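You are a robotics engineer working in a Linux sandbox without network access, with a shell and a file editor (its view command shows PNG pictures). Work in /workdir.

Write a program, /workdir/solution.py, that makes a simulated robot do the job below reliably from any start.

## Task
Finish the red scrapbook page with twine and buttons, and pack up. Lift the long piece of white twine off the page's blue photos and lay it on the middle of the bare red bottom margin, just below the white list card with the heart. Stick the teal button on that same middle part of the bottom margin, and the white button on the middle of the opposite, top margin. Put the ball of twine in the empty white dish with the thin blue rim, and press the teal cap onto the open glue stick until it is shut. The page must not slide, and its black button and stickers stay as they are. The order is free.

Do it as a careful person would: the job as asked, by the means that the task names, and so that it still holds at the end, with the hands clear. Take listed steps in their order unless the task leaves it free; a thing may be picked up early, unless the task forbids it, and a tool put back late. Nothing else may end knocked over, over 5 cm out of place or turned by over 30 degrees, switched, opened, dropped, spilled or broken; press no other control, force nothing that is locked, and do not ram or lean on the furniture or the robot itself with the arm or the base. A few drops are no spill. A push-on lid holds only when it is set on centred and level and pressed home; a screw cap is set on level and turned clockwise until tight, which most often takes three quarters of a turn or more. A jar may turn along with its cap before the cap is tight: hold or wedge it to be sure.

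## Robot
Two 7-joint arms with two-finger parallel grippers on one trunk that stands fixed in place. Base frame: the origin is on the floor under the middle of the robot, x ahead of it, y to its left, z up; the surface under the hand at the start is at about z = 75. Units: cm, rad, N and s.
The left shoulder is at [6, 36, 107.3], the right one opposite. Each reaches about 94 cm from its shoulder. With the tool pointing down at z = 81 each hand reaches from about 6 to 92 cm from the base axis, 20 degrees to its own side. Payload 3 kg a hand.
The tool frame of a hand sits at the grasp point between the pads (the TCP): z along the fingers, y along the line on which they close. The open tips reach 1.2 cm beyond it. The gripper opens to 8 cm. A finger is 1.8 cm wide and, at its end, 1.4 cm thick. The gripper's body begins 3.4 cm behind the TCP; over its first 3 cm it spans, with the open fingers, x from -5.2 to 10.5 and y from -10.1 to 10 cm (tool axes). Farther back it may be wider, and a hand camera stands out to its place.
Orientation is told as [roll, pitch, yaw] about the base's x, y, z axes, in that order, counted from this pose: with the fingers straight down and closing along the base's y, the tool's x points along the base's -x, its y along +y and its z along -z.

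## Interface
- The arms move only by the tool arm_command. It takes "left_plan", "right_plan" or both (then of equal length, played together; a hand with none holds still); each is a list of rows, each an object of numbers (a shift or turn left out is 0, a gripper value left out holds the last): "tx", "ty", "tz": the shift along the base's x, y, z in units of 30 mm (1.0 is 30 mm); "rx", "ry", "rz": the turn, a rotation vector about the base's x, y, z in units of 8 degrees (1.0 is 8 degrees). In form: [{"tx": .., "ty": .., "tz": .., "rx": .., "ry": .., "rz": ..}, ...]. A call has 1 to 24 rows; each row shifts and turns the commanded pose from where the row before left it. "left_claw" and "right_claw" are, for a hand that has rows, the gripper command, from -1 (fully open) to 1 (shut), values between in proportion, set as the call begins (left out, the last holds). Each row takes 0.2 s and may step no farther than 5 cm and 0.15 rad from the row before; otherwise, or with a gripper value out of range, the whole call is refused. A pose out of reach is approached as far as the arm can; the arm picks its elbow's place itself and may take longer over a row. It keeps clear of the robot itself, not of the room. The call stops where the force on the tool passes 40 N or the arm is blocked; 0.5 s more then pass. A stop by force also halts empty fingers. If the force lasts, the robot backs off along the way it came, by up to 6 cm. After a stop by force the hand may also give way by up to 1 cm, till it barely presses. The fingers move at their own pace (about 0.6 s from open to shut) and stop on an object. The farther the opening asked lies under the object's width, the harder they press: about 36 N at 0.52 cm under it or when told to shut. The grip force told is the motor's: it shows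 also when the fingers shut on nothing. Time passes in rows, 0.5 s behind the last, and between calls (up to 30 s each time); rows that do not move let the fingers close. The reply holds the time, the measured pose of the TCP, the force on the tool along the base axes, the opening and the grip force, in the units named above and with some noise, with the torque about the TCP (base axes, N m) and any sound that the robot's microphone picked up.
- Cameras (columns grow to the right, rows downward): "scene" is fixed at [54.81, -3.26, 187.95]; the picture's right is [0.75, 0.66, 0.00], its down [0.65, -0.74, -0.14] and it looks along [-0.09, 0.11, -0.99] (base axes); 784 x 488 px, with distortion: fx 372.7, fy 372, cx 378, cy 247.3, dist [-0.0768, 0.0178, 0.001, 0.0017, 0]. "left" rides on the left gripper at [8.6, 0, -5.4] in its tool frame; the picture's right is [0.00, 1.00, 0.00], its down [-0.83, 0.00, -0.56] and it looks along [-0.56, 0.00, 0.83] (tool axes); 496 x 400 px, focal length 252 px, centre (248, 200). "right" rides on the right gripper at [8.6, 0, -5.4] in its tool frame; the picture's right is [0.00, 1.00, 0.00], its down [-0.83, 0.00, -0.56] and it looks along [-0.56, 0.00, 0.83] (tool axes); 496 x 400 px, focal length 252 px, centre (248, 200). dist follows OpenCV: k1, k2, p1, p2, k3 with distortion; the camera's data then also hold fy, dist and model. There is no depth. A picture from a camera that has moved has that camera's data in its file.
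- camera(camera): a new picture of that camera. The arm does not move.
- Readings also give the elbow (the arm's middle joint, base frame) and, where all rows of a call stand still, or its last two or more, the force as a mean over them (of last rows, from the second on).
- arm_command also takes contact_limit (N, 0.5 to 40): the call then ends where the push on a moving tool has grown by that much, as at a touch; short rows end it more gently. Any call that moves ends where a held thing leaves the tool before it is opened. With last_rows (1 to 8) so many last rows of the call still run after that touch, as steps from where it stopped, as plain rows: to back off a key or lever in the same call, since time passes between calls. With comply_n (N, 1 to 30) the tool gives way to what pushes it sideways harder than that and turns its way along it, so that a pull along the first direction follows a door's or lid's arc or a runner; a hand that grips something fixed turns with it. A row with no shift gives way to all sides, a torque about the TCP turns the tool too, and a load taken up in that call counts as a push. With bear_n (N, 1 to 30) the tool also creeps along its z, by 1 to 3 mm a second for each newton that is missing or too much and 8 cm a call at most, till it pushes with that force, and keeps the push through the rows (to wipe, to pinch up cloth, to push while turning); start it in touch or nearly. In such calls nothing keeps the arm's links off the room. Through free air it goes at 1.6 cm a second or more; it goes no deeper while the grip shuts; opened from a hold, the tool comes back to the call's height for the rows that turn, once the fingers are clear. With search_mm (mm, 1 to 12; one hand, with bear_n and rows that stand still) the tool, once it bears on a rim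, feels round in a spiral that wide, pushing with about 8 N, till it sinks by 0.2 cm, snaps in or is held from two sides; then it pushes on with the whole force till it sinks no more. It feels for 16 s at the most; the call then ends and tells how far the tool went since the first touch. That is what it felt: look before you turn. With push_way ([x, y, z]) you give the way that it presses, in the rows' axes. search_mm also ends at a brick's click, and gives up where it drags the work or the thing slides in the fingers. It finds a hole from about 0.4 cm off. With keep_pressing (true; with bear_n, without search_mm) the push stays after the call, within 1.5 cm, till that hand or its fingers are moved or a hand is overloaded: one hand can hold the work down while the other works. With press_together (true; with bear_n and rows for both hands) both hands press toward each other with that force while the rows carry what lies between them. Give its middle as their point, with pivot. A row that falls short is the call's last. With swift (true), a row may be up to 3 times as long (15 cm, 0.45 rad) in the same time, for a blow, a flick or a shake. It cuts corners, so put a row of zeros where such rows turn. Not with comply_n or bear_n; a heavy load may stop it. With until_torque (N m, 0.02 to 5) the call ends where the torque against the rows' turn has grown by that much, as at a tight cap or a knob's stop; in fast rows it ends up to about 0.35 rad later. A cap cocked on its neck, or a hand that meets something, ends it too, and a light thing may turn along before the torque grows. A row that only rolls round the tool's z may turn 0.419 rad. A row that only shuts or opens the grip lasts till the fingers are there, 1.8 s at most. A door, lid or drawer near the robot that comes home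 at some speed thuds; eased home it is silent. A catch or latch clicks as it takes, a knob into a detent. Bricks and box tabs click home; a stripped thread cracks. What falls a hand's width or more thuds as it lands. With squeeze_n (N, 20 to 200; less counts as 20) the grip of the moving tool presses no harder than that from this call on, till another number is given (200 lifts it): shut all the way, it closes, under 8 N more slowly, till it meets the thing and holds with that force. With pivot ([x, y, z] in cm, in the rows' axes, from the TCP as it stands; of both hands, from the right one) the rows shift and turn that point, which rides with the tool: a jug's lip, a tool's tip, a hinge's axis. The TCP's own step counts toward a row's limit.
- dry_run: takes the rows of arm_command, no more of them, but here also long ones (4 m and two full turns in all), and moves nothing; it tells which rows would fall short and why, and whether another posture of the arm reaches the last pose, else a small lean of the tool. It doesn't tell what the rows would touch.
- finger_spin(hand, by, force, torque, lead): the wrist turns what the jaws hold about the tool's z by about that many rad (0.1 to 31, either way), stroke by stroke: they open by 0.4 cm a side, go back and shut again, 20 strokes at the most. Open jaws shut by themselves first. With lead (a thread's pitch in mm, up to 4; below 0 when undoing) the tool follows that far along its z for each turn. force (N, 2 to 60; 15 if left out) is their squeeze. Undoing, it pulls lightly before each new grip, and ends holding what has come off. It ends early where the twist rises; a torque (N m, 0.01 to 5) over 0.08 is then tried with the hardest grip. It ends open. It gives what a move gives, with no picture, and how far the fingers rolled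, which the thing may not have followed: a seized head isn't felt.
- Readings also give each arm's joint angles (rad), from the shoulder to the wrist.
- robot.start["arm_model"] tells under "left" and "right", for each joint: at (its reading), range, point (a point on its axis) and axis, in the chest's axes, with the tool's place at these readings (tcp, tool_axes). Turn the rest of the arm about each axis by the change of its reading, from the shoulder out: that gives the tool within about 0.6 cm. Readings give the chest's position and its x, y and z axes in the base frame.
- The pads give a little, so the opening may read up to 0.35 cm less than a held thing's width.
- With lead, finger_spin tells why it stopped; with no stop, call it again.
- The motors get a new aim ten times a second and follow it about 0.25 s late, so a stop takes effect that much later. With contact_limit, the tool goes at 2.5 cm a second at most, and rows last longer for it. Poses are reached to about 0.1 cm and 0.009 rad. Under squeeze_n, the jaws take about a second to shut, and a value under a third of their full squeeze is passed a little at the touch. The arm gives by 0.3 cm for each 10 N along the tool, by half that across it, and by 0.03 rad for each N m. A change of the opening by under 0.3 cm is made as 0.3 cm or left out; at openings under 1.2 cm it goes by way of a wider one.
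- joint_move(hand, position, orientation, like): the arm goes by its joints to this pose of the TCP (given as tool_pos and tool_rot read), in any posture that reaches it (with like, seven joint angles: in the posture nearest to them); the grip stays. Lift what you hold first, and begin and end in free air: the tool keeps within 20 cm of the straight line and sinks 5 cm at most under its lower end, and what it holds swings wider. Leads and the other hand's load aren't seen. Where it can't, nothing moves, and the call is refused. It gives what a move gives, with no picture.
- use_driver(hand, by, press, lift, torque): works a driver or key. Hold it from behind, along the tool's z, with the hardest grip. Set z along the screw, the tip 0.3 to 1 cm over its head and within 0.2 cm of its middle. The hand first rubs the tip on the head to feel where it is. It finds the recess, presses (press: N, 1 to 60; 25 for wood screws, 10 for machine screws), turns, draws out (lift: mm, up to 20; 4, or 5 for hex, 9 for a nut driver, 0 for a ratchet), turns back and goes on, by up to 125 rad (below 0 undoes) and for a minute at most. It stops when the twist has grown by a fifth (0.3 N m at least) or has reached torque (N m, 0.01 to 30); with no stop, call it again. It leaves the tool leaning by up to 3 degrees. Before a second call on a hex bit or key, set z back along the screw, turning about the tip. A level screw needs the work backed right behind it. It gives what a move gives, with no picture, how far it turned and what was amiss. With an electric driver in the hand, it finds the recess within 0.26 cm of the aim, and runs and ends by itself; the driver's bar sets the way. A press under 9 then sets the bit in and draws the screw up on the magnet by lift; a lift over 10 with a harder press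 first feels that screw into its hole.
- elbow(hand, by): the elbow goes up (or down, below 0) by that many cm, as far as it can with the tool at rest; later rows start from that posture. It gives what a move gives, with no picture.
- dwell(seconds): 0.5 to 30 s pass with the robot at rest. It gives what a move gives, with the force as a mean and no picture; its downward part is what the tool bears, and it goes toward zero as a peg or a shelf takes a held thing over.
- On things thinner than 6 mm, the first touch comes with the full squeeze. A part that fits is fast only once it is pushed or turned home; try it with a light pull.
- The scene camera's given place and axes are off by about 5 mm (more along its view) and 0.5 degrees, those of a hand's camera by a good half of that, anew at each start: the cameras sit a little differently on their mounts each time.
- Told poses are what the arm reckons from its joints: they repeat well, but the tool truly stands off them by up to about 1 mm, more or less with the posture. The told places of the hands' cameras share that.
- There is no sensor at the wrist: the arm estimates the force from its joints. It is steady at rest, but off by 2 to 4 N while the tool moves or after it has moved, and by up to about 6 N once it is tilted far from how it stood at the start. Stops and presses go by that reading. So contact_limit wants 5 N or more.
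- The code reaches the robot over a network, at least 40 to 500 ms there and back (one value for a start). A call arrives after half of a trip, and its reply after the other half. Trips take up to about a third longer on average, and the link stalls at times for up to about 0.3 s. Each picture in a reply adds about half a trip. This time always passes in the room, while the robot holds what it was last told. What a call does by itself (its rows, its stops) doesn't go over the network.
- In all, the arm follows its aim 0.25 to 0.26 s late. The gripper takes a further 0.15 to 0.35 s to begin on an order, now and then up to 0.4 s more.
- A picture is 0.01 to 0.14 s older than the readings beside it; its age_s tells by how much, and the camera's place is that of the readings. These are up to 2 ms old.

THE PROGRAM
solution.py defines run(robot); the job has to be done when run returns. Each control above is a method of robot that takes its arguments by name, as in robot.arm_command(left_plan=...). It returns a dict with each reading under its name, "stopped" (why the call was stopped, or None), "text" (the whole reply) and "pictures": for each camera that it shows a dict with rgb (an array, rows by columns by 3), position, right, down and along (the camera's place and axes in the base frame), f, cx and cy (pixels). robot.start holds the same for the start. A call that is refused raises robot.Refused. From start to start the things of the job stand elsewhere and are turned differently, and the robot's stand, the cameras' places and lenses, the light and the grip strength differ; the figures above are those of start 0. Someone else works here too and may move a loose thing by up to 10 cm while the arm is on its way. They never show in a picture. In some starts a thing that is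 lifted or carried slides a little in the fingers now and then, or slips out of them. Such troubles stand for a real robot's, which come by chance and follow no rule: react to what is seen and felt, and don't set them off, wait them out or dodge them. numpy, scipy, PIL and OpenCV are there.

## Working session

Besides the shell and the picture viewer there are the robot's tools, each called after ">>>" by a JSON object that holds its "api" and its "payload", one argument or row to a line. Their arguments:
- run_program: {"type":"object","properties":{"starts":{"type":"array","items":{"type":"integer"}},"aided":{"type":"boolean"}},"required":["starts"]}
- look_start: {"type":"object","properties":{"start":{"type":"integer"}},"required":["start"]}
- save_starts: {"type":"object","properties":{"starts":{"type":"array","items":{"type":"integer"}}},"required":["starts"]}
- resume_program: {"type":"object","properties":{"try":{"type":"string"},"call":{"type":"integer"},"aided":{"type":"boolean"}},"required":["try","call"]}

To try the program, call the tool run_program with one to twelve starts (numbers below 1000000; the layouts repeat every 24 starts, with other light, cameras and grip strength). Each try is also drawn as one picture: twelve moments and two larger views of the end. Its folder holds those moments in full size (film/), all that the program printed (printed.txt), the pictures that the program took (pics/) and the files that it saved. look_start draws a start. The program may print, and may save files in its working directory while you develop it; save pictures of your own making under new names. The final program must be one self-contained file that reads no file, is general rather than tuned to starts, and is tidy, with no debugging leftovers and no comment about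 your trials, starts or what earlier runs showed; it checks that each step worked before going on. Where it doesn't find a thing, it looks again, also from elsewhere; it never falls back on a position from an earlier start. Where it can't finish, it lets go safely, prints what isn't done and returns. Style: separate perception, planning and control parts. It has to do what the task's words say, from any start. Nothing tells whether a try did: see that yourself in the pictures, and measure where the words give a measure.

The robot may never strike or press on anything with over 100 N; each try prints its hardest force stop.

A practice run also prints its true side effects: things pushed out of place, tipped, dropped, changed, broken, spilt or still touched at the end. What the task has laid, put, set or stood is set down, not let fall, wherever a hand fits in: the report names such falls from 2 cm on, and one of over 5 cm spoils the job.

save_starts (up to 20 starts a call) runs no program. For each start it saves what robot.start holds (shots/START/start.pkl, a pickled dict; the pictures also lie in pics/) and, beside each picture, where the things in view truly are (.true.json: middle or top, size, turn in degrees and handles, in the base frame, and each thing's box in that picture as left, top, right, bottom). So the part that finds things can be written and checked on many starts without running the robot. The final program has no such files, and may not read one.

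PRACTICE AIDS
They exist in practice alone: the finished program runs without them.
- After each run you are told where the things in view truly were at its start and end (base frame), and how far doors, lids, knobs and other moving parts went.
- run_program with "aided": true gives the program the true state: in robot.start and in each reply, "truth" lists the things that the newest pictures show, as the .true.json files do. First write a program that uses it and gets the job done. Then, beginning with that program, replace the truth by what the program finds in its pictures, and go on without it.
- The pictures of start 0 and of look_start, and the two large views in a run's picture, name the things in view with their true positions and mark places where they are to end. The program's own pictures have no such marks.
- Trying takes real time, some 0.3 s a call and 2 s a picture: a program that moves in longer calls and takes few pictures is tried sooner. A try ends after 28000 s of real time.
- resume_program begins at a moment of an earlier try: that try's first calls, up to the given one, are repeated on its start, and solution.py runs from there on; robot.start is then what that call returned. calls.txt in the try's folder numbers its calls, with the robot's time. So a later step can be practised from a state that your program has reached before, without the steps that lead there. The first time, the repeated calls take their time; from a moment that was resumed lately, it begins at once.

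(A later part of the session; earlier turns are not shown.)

```bash
cd /workdir && cat > dev_list.py <<'E'
import json,pickle,numpy as np
for s in range(24):
    st=pickle.load(open(f'shots/{s}/start.pkl','rb'))
    th={}
    for c in ['scene','left','right']:
        for t in json.load(open(f'shots/{s}/pics/000_{c}.true.json'))['things']:
            p=t.get('centre',t.get('top'))
            th[(t['name'],tuple(p))]=t
    p=st['pictures']['scene']
    print('---',s,'cam',p['position'],p['along'],p['f'],p['rgb'].shape,'L',st['left_tool_pos'],'R',st['right_tool_pos'], st['pictures']['left']['f'],st['pictures']['left']['rgb'].shape, st['chest position'])
    for (n,pp),t in sorted(th.items()):
        if any(k in n for k in ['twine','margin','button','dish','glue']):
            print('   ',n,pp,t.get('size'),t.get('yaw'),t.get('corners',''))
E
python3 dev_list.py
```

```text
--- 0 cam [ 54.81  -3.26 187.95] [-0.0944  0.107  -0.9898] 372.7 (488, 784, 3) L [63.56, 26.04, 107.35] R [61.84, -25.49, 101.64] 252.4 (400, 496, 3) [-0.0, 0.01, 107.31]
    ball of twine (43.7, 24.4, 78.3) [7.2, 7.2, 6.6] 23.0 
    bead dish (40.9, 46.6, 76.2) [11.0, 11.0, 2.4] -70.0 
    glue stick (37.7, -15.9, 79.1) [2.5, 2.5, 8.2] -59.0 
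    glue stick cap (42.0, -24.0, 76.7) [2.5, 2.5, 3.5] -90.0 
    long piece of twine (67.8, -3.1, 75.5) None None [[76.3, -4.2, 75.5], [76.3, -4.2, 75.5], [63.8, -0.9, 75.5], [64.7, -5.5, 75.5]]
    page bottom margin (56.8, 5.4, 75.0) [11.0, 4.4] -95.0 
    page top margin (82.5, -0.4, 75.0) [12.0, 3.2] -95.0 
    self-adhesive button (40.6, 12.3, 75.3) [2.3, 2.3, 0.6] 81.0 
    self-adhesive button (47.9, -3.6, 75.3) [3.0, 3.0, 0.6] -9.0 
    self-adhesive button (67.0, -28.5, 75.3) [2.5, 2.5, 0.6] -90.0 
    self-adhesive button (67.5, -33.5, 75.3) [2.8, 2.8, 0.6] -65.0 
--- 1 cam [ 14.49   1.64 183.69] [ 0.3887 -0.0537 -0.9198] 627.2 (488, 784, 3) L [66.88, 14.43, 104.69] R [49.24, -30.53, 108.32] 252.4 (400, 496, 3) [-0.0, 0.01, 107.31]
    ball of twine (47.7, 20.2, 78.3) [7.2, 7.2, 6.6] 154.0 
    bead dish (44.1, 42.9, 76.2) [11.0, 11.0, 2.4] 176.0 
    glue stick (38.2, -34.8, 79.1) [2.5, 2.5, 8.2] -122.0 
    long piece of twine (72.8, -18.0, 75.5) None None [[81.3, -19.2, 75.5], [81.3, -19.2, 75.5], [68.8, -15.9, 75.5], [69.7, -20.5, 75.5]]
    page bottom margin (61.8, -9.5, 75.0) [11.0, 4.4] -95.0 
    page top margin (87.5, -15.4, 75.0) [12.0, 3.2] -95.0 
    self-adhesive button (40.5, -1.6, 75.3) [2.3, 2.3, 0.6] 165.0 
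    self-adhesive button (51.8, -29.2, 75.3) [3.0, 3.0, 0.6] -123.0 
--- 2 cam [ 27.96   6.83 181.44] [ 0.0442 -0.0438 -0.9981] 475.8 (488, 784, 3) L [52.86, 26.47, 104.94] R [67.17, -18.19, 101.9] 252.4 (400, 496, 3) [0.0, -0.0, 107.28]
    ball of twine (27.7, 33.1, 78.3) [7.2, 7.2, 6.6] 144.0 
    bead dish (42.3, 24.2, 76.2) [11.0, 11.0, 2.4] -158.0 
    glue stick (30.8, -16.6, 79.1) [2.5, 2.5, 8.2] -4.0 
    long piece of twine (67.8, -3.0, 75.5) None None [[76.3, -4.2, 75.5], [76.3, -4.2, 75.5], [63.8, -0.9, 75.5], [64.7, -5.5, 75.5]]
    page bottom margin (56.8, 5.5, 75.0) [11.0, 4.4] -95.0 
    page top margin (82.5, -0.4, 75.0) [12.0, 3.2] -95.0 
    self-adhesive button (30.7, 19.9, 75.3) [2.3, 2.3, 0.6] -40.0 
    self-adhesive button (44.4, -1.7, 75.3) [3.0, 3.0, 0.6] 169.0 
    self-adhesive button (67.0, -28.5, 75.3) [2.5, 2.5, 0.6] -90.0 
    self-adhesive button (67.5, -33.5, 75.3) [2.8, 2.8, 0.6] -65.0 
--- 3 cam [ -3.99   9.49 208.64] [ 0.3086 -0.0817 -0.9477] 621.8 (488, 784, 3) L [61.69, 23.8, 109.33] R [47.52, -21.52, 103.86] 252.4 (400, 496, 3) [0.01, -0.02, 107.28]
    ball of twine (41.1, 29.1, 78.3) [7.2, 7.2, 6.6] -41.0 
    bead dish (26.7, 16.8, 76.2) [11.0, 11.0, 2.4] 85.0 
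    glue stick (45.2, -14.7, 79.1) [2.5, 2.5, 8.2] -53.0 
    glue stick cap (42.0, -24.0, 76.7) [2.5, 2.5, 3.5] -90.0 
    long piece of twine (67.8, -3.1, 75.5) None None [[76.3, -4.2, 75.5], [76.3, -4.2, 75.5], [63.8, -0.9, 75.5], [64.7, -5.5, 75.5]]
    page bottom margin (56.8, 5.4, 75.0) [11.0, 4.4] -95.0 
    page top margin (82.5, -0.4, 75.0) [12.0, 3.2] -95.0 
    self-adhesive button (40.0, 8.0, 75.3) [2.3, 2.3, 0.6] -90.0 
    self-adhesive button (45.2, 5.5, 75.3) [3.0, 3.0, 0.6] 134.0 
    self-adhesive button (67.0, -28.5, 75.3) [2.5, 2.5, 0.6] -90.0 
--- 4 cam [ 28.59   9.75 190.23] [ 0.0732 -0.0361 -0.9967] 466.7 (488, 784, 3) L [55.73, 24.53, 103.76] R [52.52, -16.9, 111.38] 252.4 (400, 496, 3) [-0.0, -0.01, 107.31]
    ball of twine (35.3, 23.5, 78.3) [7.2, 7.2, 6.6] -88.0 
    bead dish (43.6, 51.4, 76.2) [11.0, 11.0, 2.4] 109.0 
    glue stick (33.6, -18.9, 79.1) [2.5, 2.5, 8.2] -55.0 
    long piece of twine (67.8, -3.0, 75.5) None None [[76.3, -4.2, 75.5], [76.3, -4.2, 75.5], [63.8, -0.9, 75.5], [64.7, -5.5, 75.5]]
    page bottom margin (56.8, 5.5, 75.0) [11.0, 4.4] -95.0 
    page top margin (82.5, -0.4, 75.0) [12.0, 3.2] -95.0 
    self-adhesive button (36.3, 11.3, 75.3) [2.3, 2.3, 0.6] 114.0 
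    self-adhesive button (47.5, -4.8, 75.3) [3.0, 3.0, 0.6] -95.0 
--- 5 cam [ 17.53  -6.36 181.75] [ 0.1464  0.1056 -0.9836] 547.4 (488, 784, 3) L [62.12, 25.49, 104.67] R [53.98, -23.27, 111.12] 252.4 (400, 496, 3) [-0.0, 0.01, 107.31]
    ball of twine (26.8, 5.1, 78.3) [7.2, 7.2, 6.6] -146.0 
    bead dish (38.7, 46.1, 76.2) [11.0, 11.0, 2.4] -39.0 
    glue stick (33.7, -16.8, 79.1) [2.5, 2.5, 8.2] 33.0 
    long piece of twine (67.8, -3.1, 75.5) None None [[76.3, -4.2, 75.5], [76.3, -4.2, 75.5], [63.8, -0.9, 75.5], [64.7, -5.5, 75.5]]
    page bottom margin (56.8, 5.4, 75.0) [11.0, 4.4] -95.0 
    page top margin (82.5, -0.4, 75.0) [12.0, 3.2] -95.0 
    self-adhesive button (33.9, 16.7, 75.3) [2.3, 2.3, 0.6] -69.0 
    self-adhesive button (47.5, -20.2, 75.3) [3.0, 3.0, 0.6] 172.0 
--- 6 cam [ 54.49  26.58 190.54] [-0.2064 -0.1985 -0.9581] 519.2 (488, 784, 3) L [63.19, 29.23, 109.73] R [63.77, -21.37, 102.52] 252.4 (400, 496, 3) [0.0, 0.01, 107.31]
    ball of twine (46.2, 38.4, 78.3) [7.2, 7.2, 6.6] 71.0 
    bead dish (33.5, 53.7, 76.2) [11.0, 11.0, 2.4] -157.0 
    glue stick (35.6, -16.3, 79.1) [2.5, 2.5, 8.2] 0.0 
    glue stick cap (42.0, -24.0, 76.7) [2.5, 2.5, 3.5] -90.0 
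    long piece of twine (67.8, -3.1, 75.5) None None [[76.3, -4.2, 75.5], [76.3, -4.2, 75.5], [63.8, -0.9, 75.5], [64.7, -5.5, 75.5]]
    page bottom margin (56.8, 5.4, 75.0) [11.0, 4.4] -95.0 
    page top margin (82.5, -0.4, 75.0) [12.0, 3.2] -95.0 
    self-adhesive button (41.3, 10.5, 75.3) [2.3, 2.3, 0.6] -101.0 
    self-adhesive button (46.4, 3.8, 75.3) [3.0, 3.0, 0.6] -143.0 
    self-adhesive button (67.0, -28.5, 75.3) [2.5, 2.5, 0.6] -90.0 
    self-adhesive button (67.5, -33.5, 75.3) [2.8, 2.8, 0.6] -65.0 
--- 7 cam [ 18.86   2.13 180.94] [ 0.1378  0.0727 -0.9878] 517.4 (488, 784, 3) L [57.27, 19.53, 110.33] R [52.95, -19.46, 106.49] 252.4 (400, 496, 3) [0.02, -0.01, 107.31]
    ball of twine (31.1, 9.4, 78.3) [7.2, 7.2, 6.6] -116.0 
    bead dish (33.5, 41.1, 76.2) [11.0, 11.0, 2.4] 156.0 
    glue stick (45.4, -14.9, 79.1) [2.5, 2.5, 8.2] -49.0 
    glue stick cap (42.0, -24.0, 76.7) [2.5, 2.5, 3.5] -90.0 
    long piece of twine (67.8, -3.1, 75.5) None None [[76.3, -4.2, 75.5], [76.3, -4.2, 75.5], [63.8, -0.9, 75.5], [64.7, -5.5, 75.5]]
    page bottom margin (56.8, 5.4, 75.0) [11.0, 4.4] -95.0 
    page top margin (82.5, -0.4, 75.0) [12.0, 3.2] -95.0 
    self-adhesive button (26.4, -0.5, 75.3) [2.3, 2.3, 0.6] -175.0 
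    self-adhesive button (43.4, -2.7, 75.3) [3.0, 3.0, 0.6] -130.0 
    self-adhesive button (62.1, 7.5, 75.4) [2.3, 2.3, 0.5] -70.0 
    self-adhesive button (67.0, -28.5, 75.3) [2.5, 2.5, 0.6] -90.0 
    self-adhesive button (67.5, -33.5, 75.3) [2.8, 2.8, 0.6] -65.0 
    short piece of twine (64.1, 8.7, 75.3) None None [[65.9, 5.2, 75.3], [64.1, 13.6, 75.3], [63.4, 12.7, 75.3], [65.1, 5.1, 75.3]]
--- 8 cam [ 64.85  19.24 222.81] [-0.1827 -0.0098 -0.9831] 521.5 (488, 784, 3) L [60.55, 20.36, 106.06] R [56.0, -19.53, 104.72] 252.4 (400, 496, 3) [-0.01, 0.0, 107.3]
    ball of twine (35.5, 17.2, 78.3) [7.2, 7.2, 6.6] -139.0 
    bead dish (40.0, 48.7, 76.2) [11.0, 11.0, 2.4] 134.0 
    glue stick (42.0, -18.3, 79.1) [2.5, 2.5, 8.2] -30.0 
    glue stick cap (47.0, -24.0, 76.7) [2.5, 2.5, 3.5] -90.0 
    long piece of twine (72.8, -3.1, 75.5) None None [[81.3, -4.2, 75.5], [81.3, -4.2, 75.5], [68.8, -0.9, 75.5], [69.7, -5.5, 75.5]]
    page bottom margin (61.8, 5.4, 75.0) [11.0, 4.4] -95.0 
    page top margin (87.5, -0.4, 75.0) [12.0, 3.2] -95.0 
    self-adhesive button (44.5, 3.6, 75.3) [2.3, 2.3, 0.6] 65.0 
    self-adhesive button (50.1, -3.8, 75.3) [3.0, 3.0, 0.6] -58.0 
    self-adhesive button (67.1, 7.5, 75.4) [2.3, 2.3, 0.5] -70.0 
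    self-adhesive button (72.0, -28.5, 75.3) [2.5, 2.5, 0.6] -90.0 
    short piece of twine (69.1, 8.7, 75.3) None None [[70.9, 5.2, 75.3], [69.1, 13.6, 75.3], [68.4, 12.7, 75.3], [70.1, 5.1, 75.3]]
--- 9 cam [ 18.3   12.87 178.55] [ 0.179  -0.1545 -0.9716] 502.8 (488, 784, 3) L [57.67, 31.46, 103.18] R [65.13, -24.77, 104.82] 252.4 (400, 496, 3) [0.01, -0.01, 107.31]
    ball of twine (40.9, 37.0, 78.3) [7.2, 7.2, 6.6] -108.0 
    bead dish (28.5, 29.3, 76.2) [11.0, 11.0, 2.4] 81.0 
    glue stick (28.6, -22.3, 79.1) [2.5, 2.5, 8.2] -41.0 
    long piece of twine (67.8, -3.1, 75.5) None None [[76.3, -4.2, 75.5], [76.3, -4.2, 75.5], [63.8, -0.9, 75.5], [64.7, -5.5, 75.5]]
    page bottom margin (56.8, 5.4, 75.0) [11.0, 4.4] -95.0 
    page top margin (82.5, -0.4, 75.0) [12.0, 3.2] -95.0 
    self-adhesive button (27.0, 9.1, 75.3) [2.3, 2.3, 0.6] 67.0 
    self-adhesive button (41.9, -7.4, 75.3) [3.0, 3.0, 0.6] 131.0 
--- 10 cam [ 12.44   8.88 180.96] [ 0.344  -0.056  -0.9373] 627.2 (488, 784, 3) L [62.94, 30.14, 103.4] R [47.07, -22.25, 105.47] 252.4 (400, 496, 3) [-0.0, 0.0, 107.29]
    ball of twine (27.2, 26.1, 78.3) [7.2, 7.2, 6.6] 179.0 
    bead dish (43.5, 44.2, 76.2) [11.0, 11.0, 2.4] -163.0 
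    glue stick (38.4, -19.8, 79.1) [2.5, 2.5, 8.2] 75.0 
    glue stick cap (42.0, -24.0, 76.7) [2.5, 2.5, 3.5] -90.0 
    long piece of twine (67.8, -3.1, 75.5) None None [[76.3, -4.2, 75.5], [76.3, -4.2, 75.5], [63.8, -0.9, 75.5], [64.7, -5.5, 75.5]]
    page bottom margin (56.8, 5.4, 75.0) [11.0, 4.4] -95.0 
    page top margin (82.5, -0.4, 75.0) [12.0, 3.2] -95.0 
    self-adhesive button (33.0, 7.6, 75.3) [2.3, 2.3, 0.6] 45.0 
    self-adhesive button (42.4, 5.8, 75.3) [3.0, 3.0, 0.6] 21.0 
--- 11 cam [ 29.36   0.63 188.68] [ 0.0353 -0.0755 -0.9965] 412.8 (488, 784, 3) L [50.39, 12.8, 111.4] R [48.47, -30.01, 101.76] 252.4 (400, 496, 3) [-0.01, 0.01, 107.28]
    ball of twine (42.6, 6.4, 78.3) [7.2, 7.2, 6.6] 63.0 
    bead dish (32.6, 34.8, 76.2) [11.0, 11.0, 2.4] -15.0 
    glue stick (34.4, -28.7, 79.1) [2.5, 2.5, 8.2] -63.0 
    glue stick cap (42.0, -34.0, 76.7) [2.5, 2.5, 3.5] -90.0 
    long piece of twine (67.8, -13.0, 75.5) None None [[76.3, -14.2, 75.5], [76.3, -14.2, 75.5], [63.8, -10.9, 75.5], [64.7, -15.5, 75.5]]
    page bottom margin (56.8, -4.5, 75.0) [11.0, 4.4] -95.0 
    page top margin (82.5, -10.4, 75.0) [12.0, 3.2] -95.0 
    self-adhesive button (33.8, 1.2, 75.3) [2.3, 2.3, 0.6] 126.0 
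    self-adhesive button (38.7, -18.2, 75.3) [3.0, 3.0, 0.6] 179.0 
    self-adhesive button (67.0, -38.5, 75.3) [2.5, 2.5, 0.6] -90.0 
    self-adhesive button (67.5, -43.5, 75.3) [2.8, 2.8, 0.6] -65.0 
--- 12 cam [ 90.53  20.51 210.42] [-0.3558 -0.0364 -0.9339] 579.9 (488, 784, 3) L [53.4, 30.07, 102.29] R [62.13, -19.2, 101.4] 252.4 (400, 496, 3) [0.02, -0.0, 107.32]
    ball of twine (36.6, 11.9, 78.3) [7.2, 7.2, 6.6] -155.0 
    bead dish (37.6, 47.1, 76.2) [11.0, 11.0, 2.4] -9.0 
    glue stick (35.7, -14.9, 79.1) [2.5, 2.5, 8.2] -102.0 
    long piece of twine (67.8, 2.0, 75.5) None None [[76.3, 0.8, 75.5], [76.3, 0.8, 75.5], [63.8, 4.1, 75.5], [64.7, -0.5, 75.5]]
    page bottom margin (56.8, 10.5, 75.0) [11.0, 4.4] -95.0 
    page top margin (82.5, 4.6, 75.0) [12.0, 3.2] -95.0 
    self-adhesive button (28.4, 13.2, 75.3) [2.3, 2.3, 0.6] -144.0 
    self-adhesive button (45.9, 8.5, 75.3) [3.0, 3.0, 0.6] -11.0 
    self-adhesive button (67.0, -23.5, 75.3) [2.5, 2.5, 0.6] -90.0 
    self-adhesive button (67.5, -28.5, 75.3) [2.8, 2.8, 0.6] -65.0 
--- 13 cam [ 18.42   5.69 181.5 ] [ 0.3237 -0.0089 -0.9461] 610.9 (488, 784, 3) L [62.83, 18.11, 109.03] R [53.31, -23.61, 103.91] 252.4 (400, 496, 3) [0.02, 0.0, 107.31]
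    ball of twine (38.3, -5.4, 78.3) [7.2, 7.2, 6.6] -149.0 
    bead dish (39.6, 41.3, 76.2) [11.0, 11.0, 2.4] 151.0 
    glue stick (35.5, -24.1, 79.1) [2.5, 2.5, 8.2] -147.0 
    glue stick cap (47.0, -29.0, 76.7) [2.5, 2.5, 3.5] -90.0 
    long piece of twine (72.8, -8.0, 75.5) None None [[81.3, -9.2, 75.5], [81.3, -9.2, 75.5], [68.8, -5.9, 75.5], [69.7, -10.5, 75.5]]
    page bottom margin (61.8, 0.5, 75.0) [11.0, 4.4] -95.0 
    page top margin (87.5, -5.4, 75.0) [12.0, 3.2] -95.0 
    self-adhesive button (44.5, 7.9, 75.3) [2.3, 2.3, 0.6] 36.0 
    self-adhesive button (46.4, -18.7, 75.3) [3.0, 3.0, 0.6] 102.0 
    self-adhesive button (72.0, -33.5, 75.3) [2.5, 2.5, 0.6] -90.0 
--- 14 cam [ 36.12  11.05 190.83] [ 0.0749 -0.0083 -0.9972] 443.8 (488, 784, 3) L [61.44, 23.34, 103.78] R [56.82, -25.86, 105.7] 252.4 (400, 496, 3) [-0.01, -0.01, 107.28]
    ball of twine (37.3, 19.1, 78.3) [7.2, 7.2, 6.6] -10.0 
    bead dish (43.9, 51.7, 76.2) [11.0, 11.0, 2.4] 127.0 
    glue stick (38.3, -18.4, 79.1) [2.5, 2.5, 8.2] 92.0 
    long piece of twine (67.8, -3.1, 75.5) None None [[76.3, -4.2, 75.5], [76.3, -4.2, 75.5], [63.8, -0.9, 75.5], [64.7, -5.5, 75.5]]
    page bottom margin (56.8, 5.4, 75.0) [11.0, 4.4] -95.0 
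    page top margin (82.5, -0.4, 75.0) [12.0, 3.2] -95.0 
    self-adhesive button (25.2, 2.6, 75.3) [2.3, 2.3, 0.6] -3.0 
    self-adhesive button (26.9, -17.4, 75.3) [3.0, 3.0, 0.6] -139.0 
    self-adhesive button (67.0, -28.5, 75.3) [2.5, 2.5, 0.6] -90.0 
--- 15 cam [ 48.49  -3.21 185.98] [-0.029   0.172  -0.9847] 482.6 (488, 784, 3) L [56.14, 19.72, 103.55] R [47.01, -22.22, 105.64] 252.4 (400, 496, 3) [-0.0, -0.01, 107.31]
    ball of twine (28.4, 7.0, 78.3) [7.2, 7.2, 6.6] 124.0 
    bead dish (38.3, 43.9, 76.2) [11.0, 11.0, 2.4] 21.0 
    glue stick (34.3, -16.7, 79.1) [2.5, 2.5, 8.2] 174.0 
    glue stick cap (42.0, -24.0, 76.7) [2.5, 2.5, 3.5] -90.0 
    long piece of twine (67.8, -3.1, 75.5) None None [[76.3, -4.2, 75.5], [76.3, -4.2, 75.5], [63.8, -0.9, 75.5], [64.7, -5.5, 75.5]]
    page bottom margin (56.8, 5.4, 75.0) [11.0, 4.4] -95.0 
    page top margin (82.5, -0.4, 75.0) [12.0, 3.2] -95.0 
    self-adhesive button (37.4, 10.0, 75.3) [2.3, 2.3, 0.6] -67.0 
    self-adhesive button (43.5, -2.6, 75.3) [3.0, 3.0, 0.6] 71.0 
    self-adhesive button (62.1, 7.5, 75.4) [2.3, 2.3, 0.5] -70.0 
    short piece of twine (64.1, 8.7, 75.3) None None [[65.9, 5.2, 75.3], [64.1, 13.6, 75.3], [63.4, 12.7, 75.3], [65.1, 5.1, 75.3]]
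--- 16 cam [  8.9    3.8  177.73] [ 0.3011  0.0994 -0.9484] 543.9 (488, 784, 3) L [51.26, 32.26, 107.76] R [65.92, -12.02, 105.88] 252.4 (400, 496, 3) [0.01, 0.01, 107.29]
    ball of twine (38.1, 31.6, 78.3) [7.2, 7.2, 6.6] 63.0 
    bead dish (29.5, 48.0, 76.2) [11.0, 11.0, 2.4] 144.0 
    glue stick (32.7, -18.3, 79.1) [2.5, 2.5, 8.2] 30.0 
    long piece of twine (67.8, 1.9, 75.5) None None [[76.3, 0.8, 75.5], [76.3, 0.8, 75.5], [63.8, 4.1, 75.5], [64.7, -0.5, 75.5]]
    page bottom margin (56.8, 10.4, 75.0) [11.0, 4.4] -95.0 
    page top margin (82.5, 4.6, 75.0) [12.0, 3.2] -95.0 
    self-adhesive button (34.3, 12.1, 75.3) [2.3, 2.3, 0.6] 120.0 
    self-adhesive button (44.8, 1.4, 75.3) [3.0, 3.0, 0.6] -49.0 
    self-adhesive button (67.0, -23.5, 75.3) [2.5, 2.5, 0.6] -90.0 
    self-adhesive button (67.5, -28.5, 75.3) [2.8, 2.8, 0.6] -65.0 
--- 17 cam [2.0920e+01 1.5000e-01 2.2098e+02] [ 0.0695  0.1081 -0.9917] 555.6 (488, 784, 3) L [51.53, 23.23, 108.24] R [59.97, -13.5, 100.99] 252.4 (400, 496, 3) [-0.02, 0.02, 107.3]
    ball of twine (40.7, 16.1, 78.3) [7.2, 7.2, 6.6] -116.0 
    bead dish (34.6, 57.1, 76.2) [11.0, 11.0, 2.4] 115.0 
    glue stick (35.1, -17.1, 79.1) [2.5, 2.5, 8.2] 58.0 
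    glue stick cap (42.0, -19.0, 76.7) [2.5, 2.5, 3.5] -90.0 
    long piece of twine (67.8, 2.0, 75.5) None None [[76.3, 0.8, 75.5], [76.3, 0.8, 75.5], [63.8, 4.1, 75.5], [64.7, -0.5, 75.5]]
    page bottom margin (56.8, 10.5, 75.0) [11.0, 4.4] -95.0 
    page top margin (82.5, 4.6, 75.0) [12.0, 3.2] -95.0 
    self-adhesive button (33.0, 11.7, 75.3) [2.3, 2.3, 0.6] -47.0 
    self-adhesive button (43.8, -8.4, 75.3) [3.0, 3.0, 0.6] 58.0 
    self-adhesive button (62.1, 12.5, 75.4) [2.3, 2.3, 0.5] -70.0 
    self-adhesive button (67.0, -23.5, 75.3) [2.5, 2.5, 0.6] -90.0 
    self-adhesive button (67.5, -28.5, 75.3) [2.8, 2.8, 0.6] -65.0 
--- 18 cam [ 64.5   21.82 189.49] [-0.2629 -0.0764 -0.9618] 472.2 (488, 784, 3) L [56.04, 25.79, 107.88] R [56.31, -27.37, 111.21] 252.4 (400, 496, 3) [-0.0, -0.0, 107.3]
    ball of twine (27.8, 4.4, 78.3) [7.2, 7.2, 6.6] -72.0 
    bead dish (42.7, 49.3, 76.2) [11.0, 11.0, 2.4] -97.0 
    glue stick (25.9, -19.6, 79.1) [2.5, 2.5, 8.2] 60.0 
    long piece of twine (67.8, -3.0, 75.5) None None [[76.3, -4.2, 75.5], [76.3, -4.2, 75.5], [63.8, -0.9, 75.5], [64.7, -5.5, 75.5]]
    page bottom margin (56.8, 5.5, 75.0) [11.0, 4.4] -95.0 
    page top margin (82.5, -0.4, 75.0) [12.0, 3.2] -95.0 
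    self-adhesive button (45.0, 12.4, 75.3) [2.3, 2.3, 0.6] -132.0 
    self-adhesive button (47.4, -0.6, 75.3) [3.0, 3.0, 0.6] -63.0 
--- 19 cam [ 15.04 -18.25 216.32] [ 0.2002  0.241  -0.9497] 627.2 (488, 784, 3) L [47.77, 21.54, 110.15] R [67.5, -14.88, 108.86] 252.4 (400, 496, 3) [0.0, 0.01, 107.29]
    ball of twine (40.1, 20.6, 78.3) [7.2, 7.2, 6.6] 162.0 
    bead dish (35.0, 57.7, 76.2) [11.0, 11.0, 2.4] -43.0 
    glue stick (33.1, -12.7, 79.1) [2.5, 2.5, 8.2] 38.0 
    long piece of twine (67.8, 1.9, 75.5) None None [[76.3, 0.8, 75.5], [76.3, 0.8, 75.5], [63.8, 4.1, 75.5], [64.7, -0.5, 75.5]]
    page bottom margin (56.8, 10.4, 75.0) [11.0, 4.4] -95.0 
    page top margin (82.5, 4.6, 75.0) [12.0, 3.2] -95.0 
    self-adhesive button (25.1, 2.0, 75.3) [2.3, 2.3, 0.6] 104.0 
    self-adhesive button (47.2, -12.0, 75.3) [3.0, 3.0, 0.6] -96.0 
    self-adhesive button (62.1, 12.5, 75.4) [2.3, 2.3, 0.5] -70.0 
    self-adhesive button (67.0, -23.5, 75.3) [2.5, 2.5, 0.6] -90.0 
    self-adhesive button (67.5, -28.5, 75.3) [2.8, 2.8, 0.6] -65.0 
    short piece of twine (64.1, 13.7, 75.3) None None [[65.9, 10.2, 75.3], [64.1, 18.6, 75.3], [63.4, 17.7, 75.3], [65.1, 10.1, 75.3]]
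--- 20 cam [ 42.55  20.6  216.92] [ 0.0074 -0.1231 -0.9924] 627.2 (488, 784, 3) L [49.72, 17.11, 101.4] R [51.67, -23.45, 109.25] 252.4 (400, 496, 3) [0.0, 0.0, 107.31]
    ball of twine (27.9, 20.2, 78.3) [7.2, 7.2, 6.6] -99.0 
    bead dish (44.1, 28.7, 76.2) [11.0, 11.0, 2.4] -49.0 
    glue stick (31.1, -25.3, 79.1) [2.5, 2.5, 8.2] 23.0 
    long piece of twine (67.8, -8.1, 75.5) None None [[76.3, -9.2, 75.5], [76.3, -9.2, 75.5], [63.8, -5.9, 75.5], [64.7, -10.5, 75.5]]
    page bottom margin (56.8, 0.4, 75.0) [11.0, 4.4] -95.0 
    page top margin (82.5, -5.4, 75.0) [12.0, 3.2] -95.0 
    self-adhesive button (28.5, 5.5, 75.3) [2.3, 2.3, 0.6] 173.0 
    self-adhesive button (38.0, -2.6, 75.3) [3.0, 3.0, 0.6] -36.0 
    self-adhesive button (62.1, 2.5, 75.4) [2.3, 2.3, 0.5] -70.0 
    short piece of twine (64.1, 3.7, 75.3) None None [[65.9, 0.2, 75.3], [64.1, 8.6, 75.3], [63.4, 7.7, 75.3], [65.1, 0.1, 75.3]]
--- 21 cam [ 31.06  22.96 185.89] [ 0.0092 -0.1791 -0.9838] 390.5 (488, 784, 3) L [50.0, 18.92, 103.87] R [54.99, -30.83, 108.79] 252.4 (400, 496, 3) [0.0, 0.01, 107.3]
    ball of twine (30.1, 29.4, 78.3) [7.2, 7.2, 6.6] -130.0 
    bead dish (34.6, 45.5, 76.2) [11.0, 11.0, 2.4] -32.0 
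    glue stick (29.1, -24.9, 79.1) [2.5, 2.5, 8.2] 170.0 
    long piece of twine (67.8, -8.0, 75.5) None None [[76.3, -9.2, 75.5], [76.3, -9.2, 75.5], [63.8, -5.9, 75.5], [64.7, -10.5, 75.5]]
    page bottom margin (56.8, 0.5, 75.0) [11.0, 4.4] -95.0 
    page top margin (82.5, -5.4, 75.0) [12.0, 3.2] -95.0 
    self-adhesive button (28.5, 6.1, 75.3) [2.3, 2.3, 0.6] -30.0 
    self-adhesive button (33.5, -14.8, 75.3) [3.0, 3.0, 0.6] 159.0 
--- 22 cam [ 37.11   3.14 181.04] [ 0.0112 -0.029  -0.9995] 429.6 (488, 784, 3) L [55.59, 16.75, 101.32] R [61.41, -25.56, 106.92] 252.4 (400, 496, 3) [0.01, 0.0, 107.3]
    ball of twine (43.2, 28.9, 78.3) [7.2, 7.2, 6.6] -155.0 
    bead dish (28.4, 19.5, 76.2) [11.0, 11.0, 2.4] 0.0 
    glue stick (28.5, -20.9, 79.1) [2.5, 2.5, 8.2] -1.0 
    long piece of twine (67.8, -3.1, 75.5) None None [[76.3, -4.2, 75.5], [76.3, -4.2, 75.5], [63.8, -0.9, 75.5], [64.7, -5.5, 75.5]]
    page bottom margin (56.8, 5.4, 75.0) [11.0, 4.4] -95.0 
    page top margin (82.5, -0.4, 75.0) [12.0, 3.2] -95.0 
    self-adhesive button (24.7, 3.9, 75.3) [2.3, 2.3, 0.6] -146.0 
    self-adhesive button (31.1, 0.2, 75.3) [3.0, 3.0, 0.6] -52.0 
    self-adhesive button (62.1, 7.5, 75.4) [2.3, 2.3, 0.5] -70.0 
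    self-adhesive button (67.0, -28.5, 75.3) [2.5, 2.5, 0.6] -90.0 
    short piece of twine (64.1, 8.7, 75.3) None None [[65.9, 5.2, 75.3], [64.1, 13.6, 75.3], [63.4, 12.7, 75.3], [65.1, 5.1, 75.3]]
--- 23 cam [  0.59  30.02 212.15] [ 0.3002 -0.1824 -0.9363] 627.2 (488, 784, 3) L [51.16, 23.6, 106.55] R [48.27, -27.46, 108.61] 252.4 (400, 496, 3) [0.01, -0.01, 107.3]
    ball of twine (34.7, 15.6, 78.3) [7.2, 7.2, 6.6] -123.0 
    bead dish (37.5, 48.0, 76.2) [11.0, 11.0, 2.4] 90.0 
    glue stick (38.7, -17.9, 79.1) [2.5, 2.5, 8.2] -61.0 
    glue stick cap (42.0, -24.0, 76.7) [2.5, 2.5, 3.5] -90.0 
    long piece of twine (67.8, -3.1, 75.5) None None [[76.3, -4.2, 75.5], [76.3, -4.2, 75.5], [63.8, -0.9, 75.5], [64.7, -5.5, 75.5]]
    page bottom margin (56.8, 5.4, 75.0) [11.0, 4.4] -95.0 
    page top margin (82.5, -0.4, 75.0) [12.0, 3.2] -95.0 
    self-adhesive button (26.2, -8.6, 75.3) [2.3, 2.3, 0.6] -170.0 
    self-adhesive button (45.2, -15.0, 75.3) [3.0, 3.0, 0.6] -48.0 
```

```bash
cd /workdir && mkdir -p view && python3 -c "
import pickle,numpy as np,cv2
for g in range(4):
    ims=[]
    for s in range(g*6,g*6+6):
        st=pickle.load(open(f'shots/{s}/start.pkl','rb'))
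        im=cv2.resize(st['pictures']['scene']['rgb'],(784,488)).copy()
        cv2.putText(im,str(s),(10,30),0,1,(255,255,0),2)
        ims.append(im)
    M=np.vstack([np.hstack(ims[i:i+2]) for i in (0,2,4)])
    cv2.imwrite(f'view/sheet{g}.png',M[...,::-1])
"
```

```text
(no output)
```

View /workdir/view/sheet0.png

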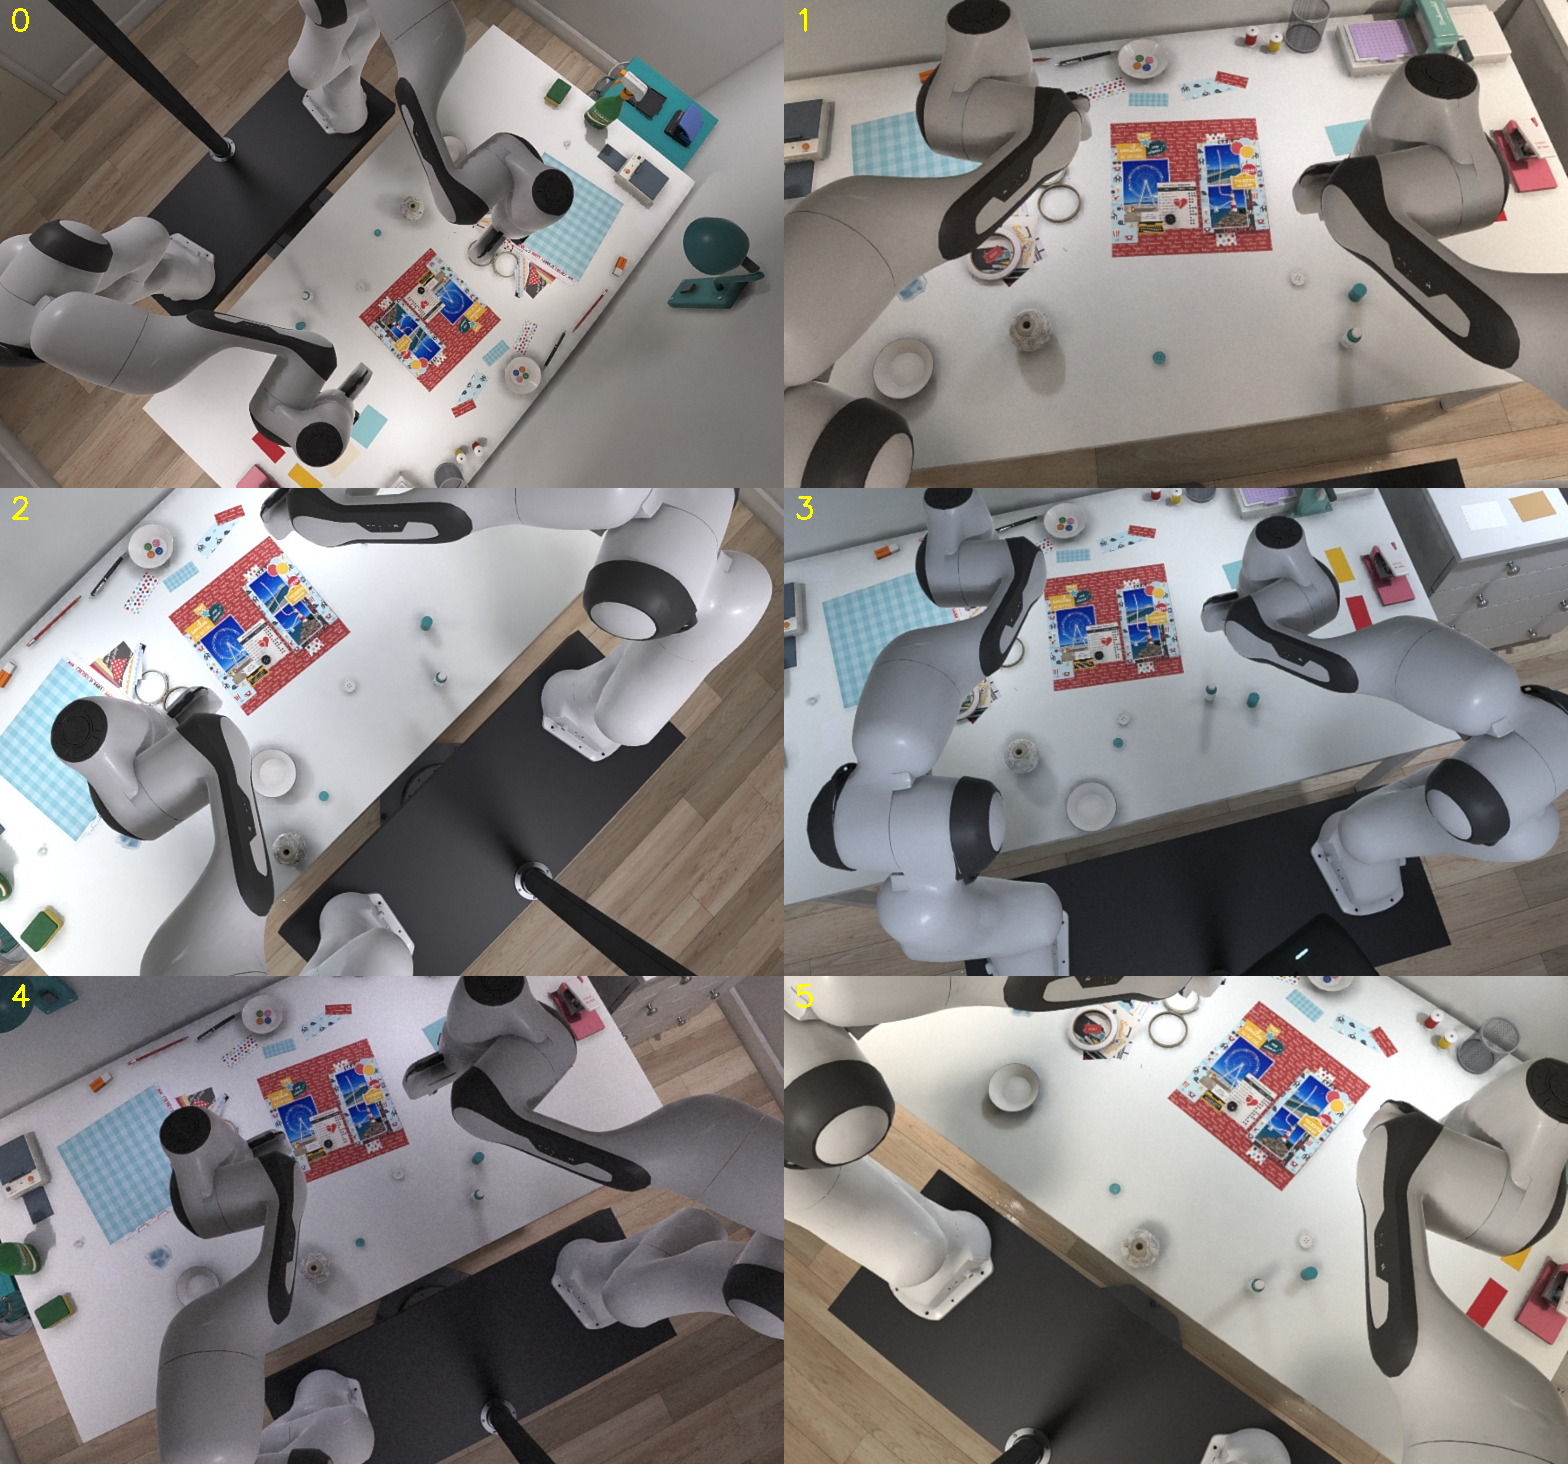

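View /workdir/view/sheet2.png

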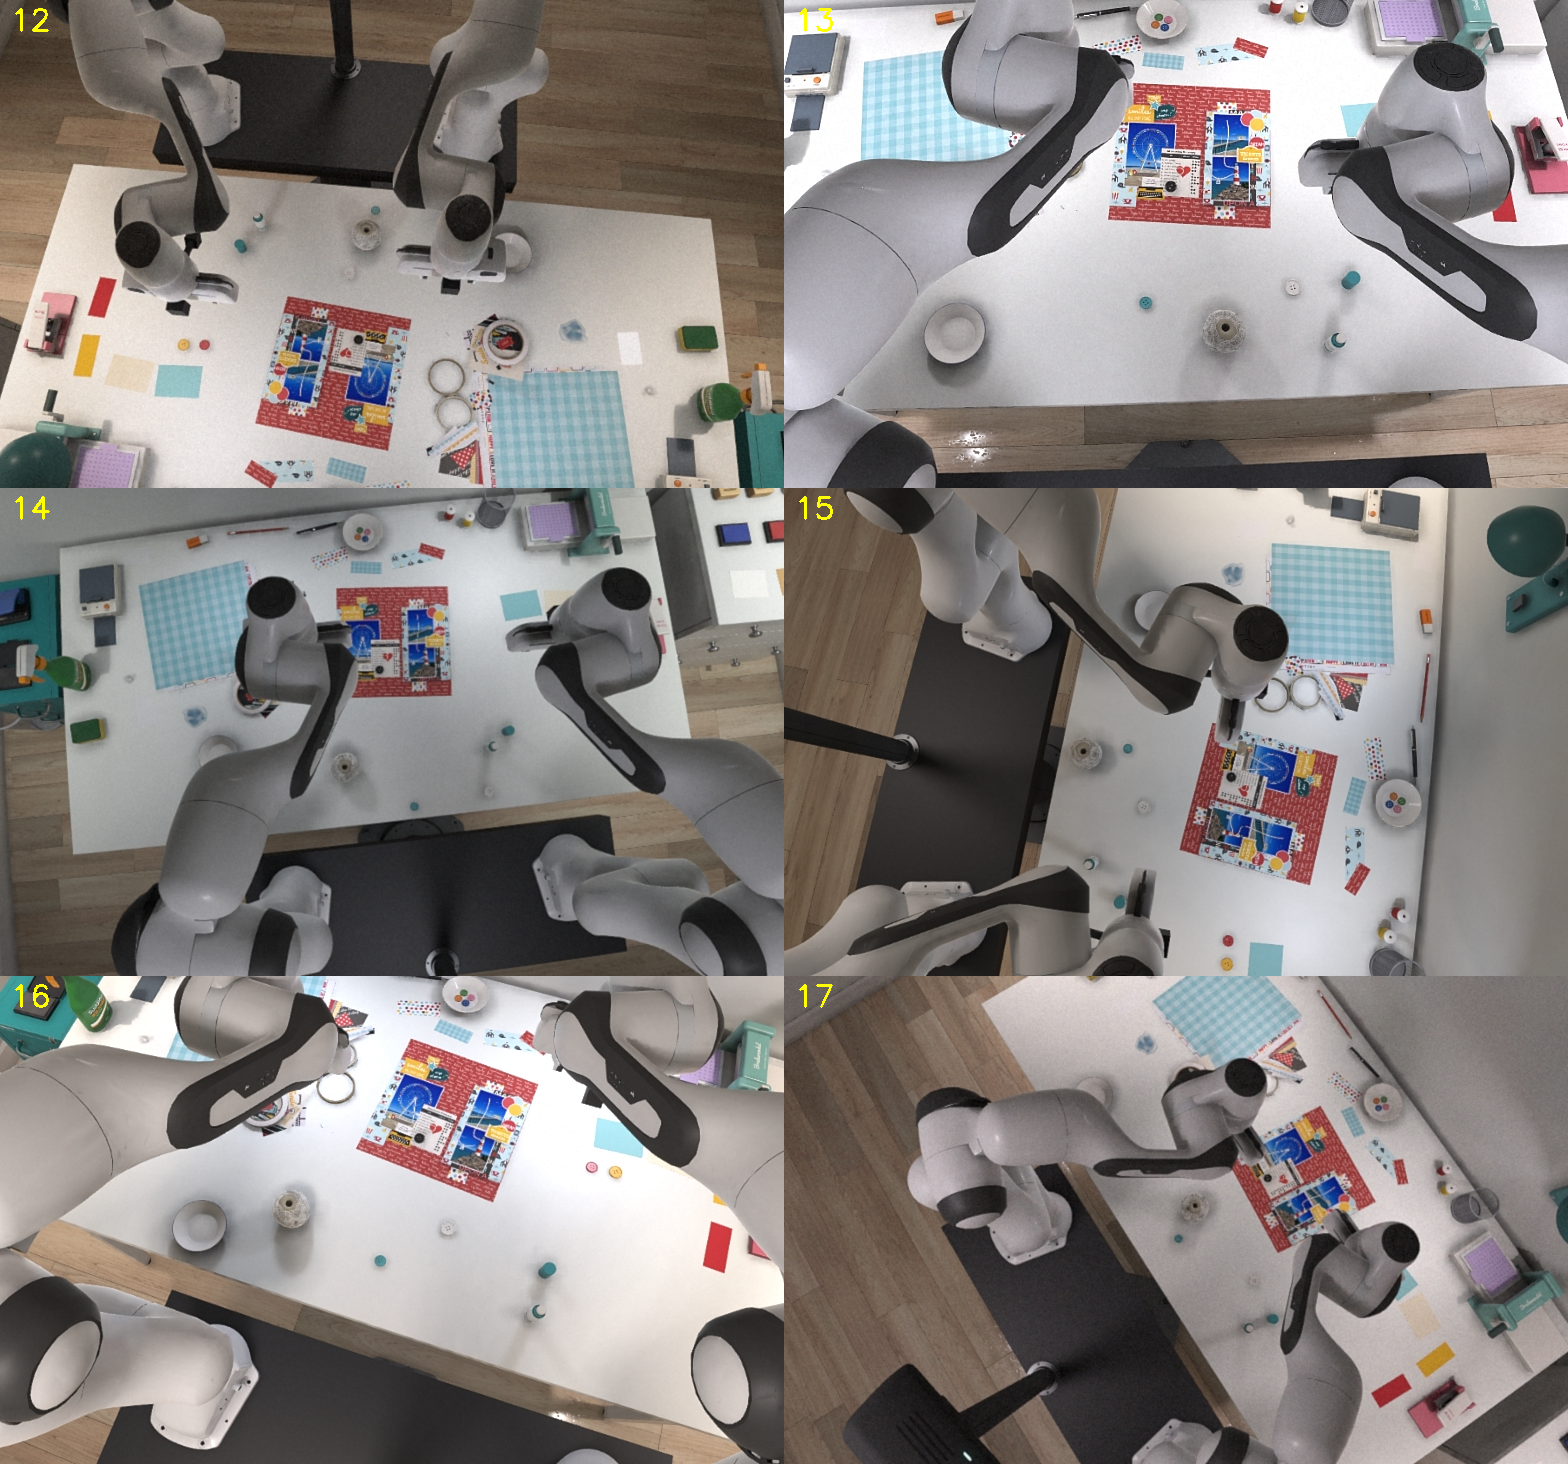

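```bash
cd /workdir && cat > solution.py <<'E'
import numpy as np, time, pickle
from scipy.spatial.transform import Rotation as Rot
def run(robot):
    print([m for m in dir(robot) if not m.startswith('_')])
    st={'r':robot.start}
    print(robot.start.get('truth'))
    def move(hand,p,rpy=(0,0,0)):
        r=st['r']
        p0=np.array(r[hand+'_tool_pos']); R0=Rot.from_euler('xyz',r[hand+'_tool_rot'])
        d=np.array(p)-p0; w=(Rot.from_euler('xyz',rpy)*R0.inv()).as_rotvec()
        n=int(max(np.ceil(np.linalg.norm(d)/4),np.ceil(np.linalg.norm(w)/0.14),1))
        row=dict(zip(['tx','ty','tz'],map(float,d/n/3))); row.update(zip(['rx','ry','rz'],map(float,np.degrees(w)/n/8)))
        t=time.time()
        st['r']=robot.arm_command(**{hand+'_plan':[row]*n})
        print(hand,p,rpy,'->',st['r'][hand+'_tool_pos'],st['r'][hand+'_tool_rot'],st['r']['stopped'],list(st['r']['pictures']),st['r']['clock'],time.time()-t)
    move('left',(45,45,105))
    print(st['r']['text']); print(list(st['r']))
    move('right',(62,0,100),(0,0.6,0))
    r=robot.camera(camera='right'); print(r['text']); print(list(r))
    move('right',(66,-3,88),(0,0.6,0))
    r=robot.camera(camera='right')
    move('right',(72,-3,82),(0,0,0))
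    r=robot.camera(camera='right')
    move('right',(60,5,85),(0,0,0))
    r=robot.camera(camera='right')
    move('right',(48,-3.6,82),(0,0,0))
    r=robot.camera(camera='right')
    move('right',(48,-3.6,92),(0,0,0))
    move('right',(37.7,-15.9,90),(0,0,0))
    r=robot.camera(camera='right')
    move('right',(42,-24,90),(0,0,0))
    r=robot.camera(camera='right')
    move('left',(41,46.6,86))
    r=robot.camera(camera='left')
    move('left',(43.7,24.4,90))
    r=robot.camera(camera='left')
    move('left',(40.6,12.3,90))
    move('left',(40.6,12.3,82))
    r=robot.camera(camera='left')
    r=robot.camera(camera='scene')
    print(r.get('truth'))
E
```

```text
(no output)
```

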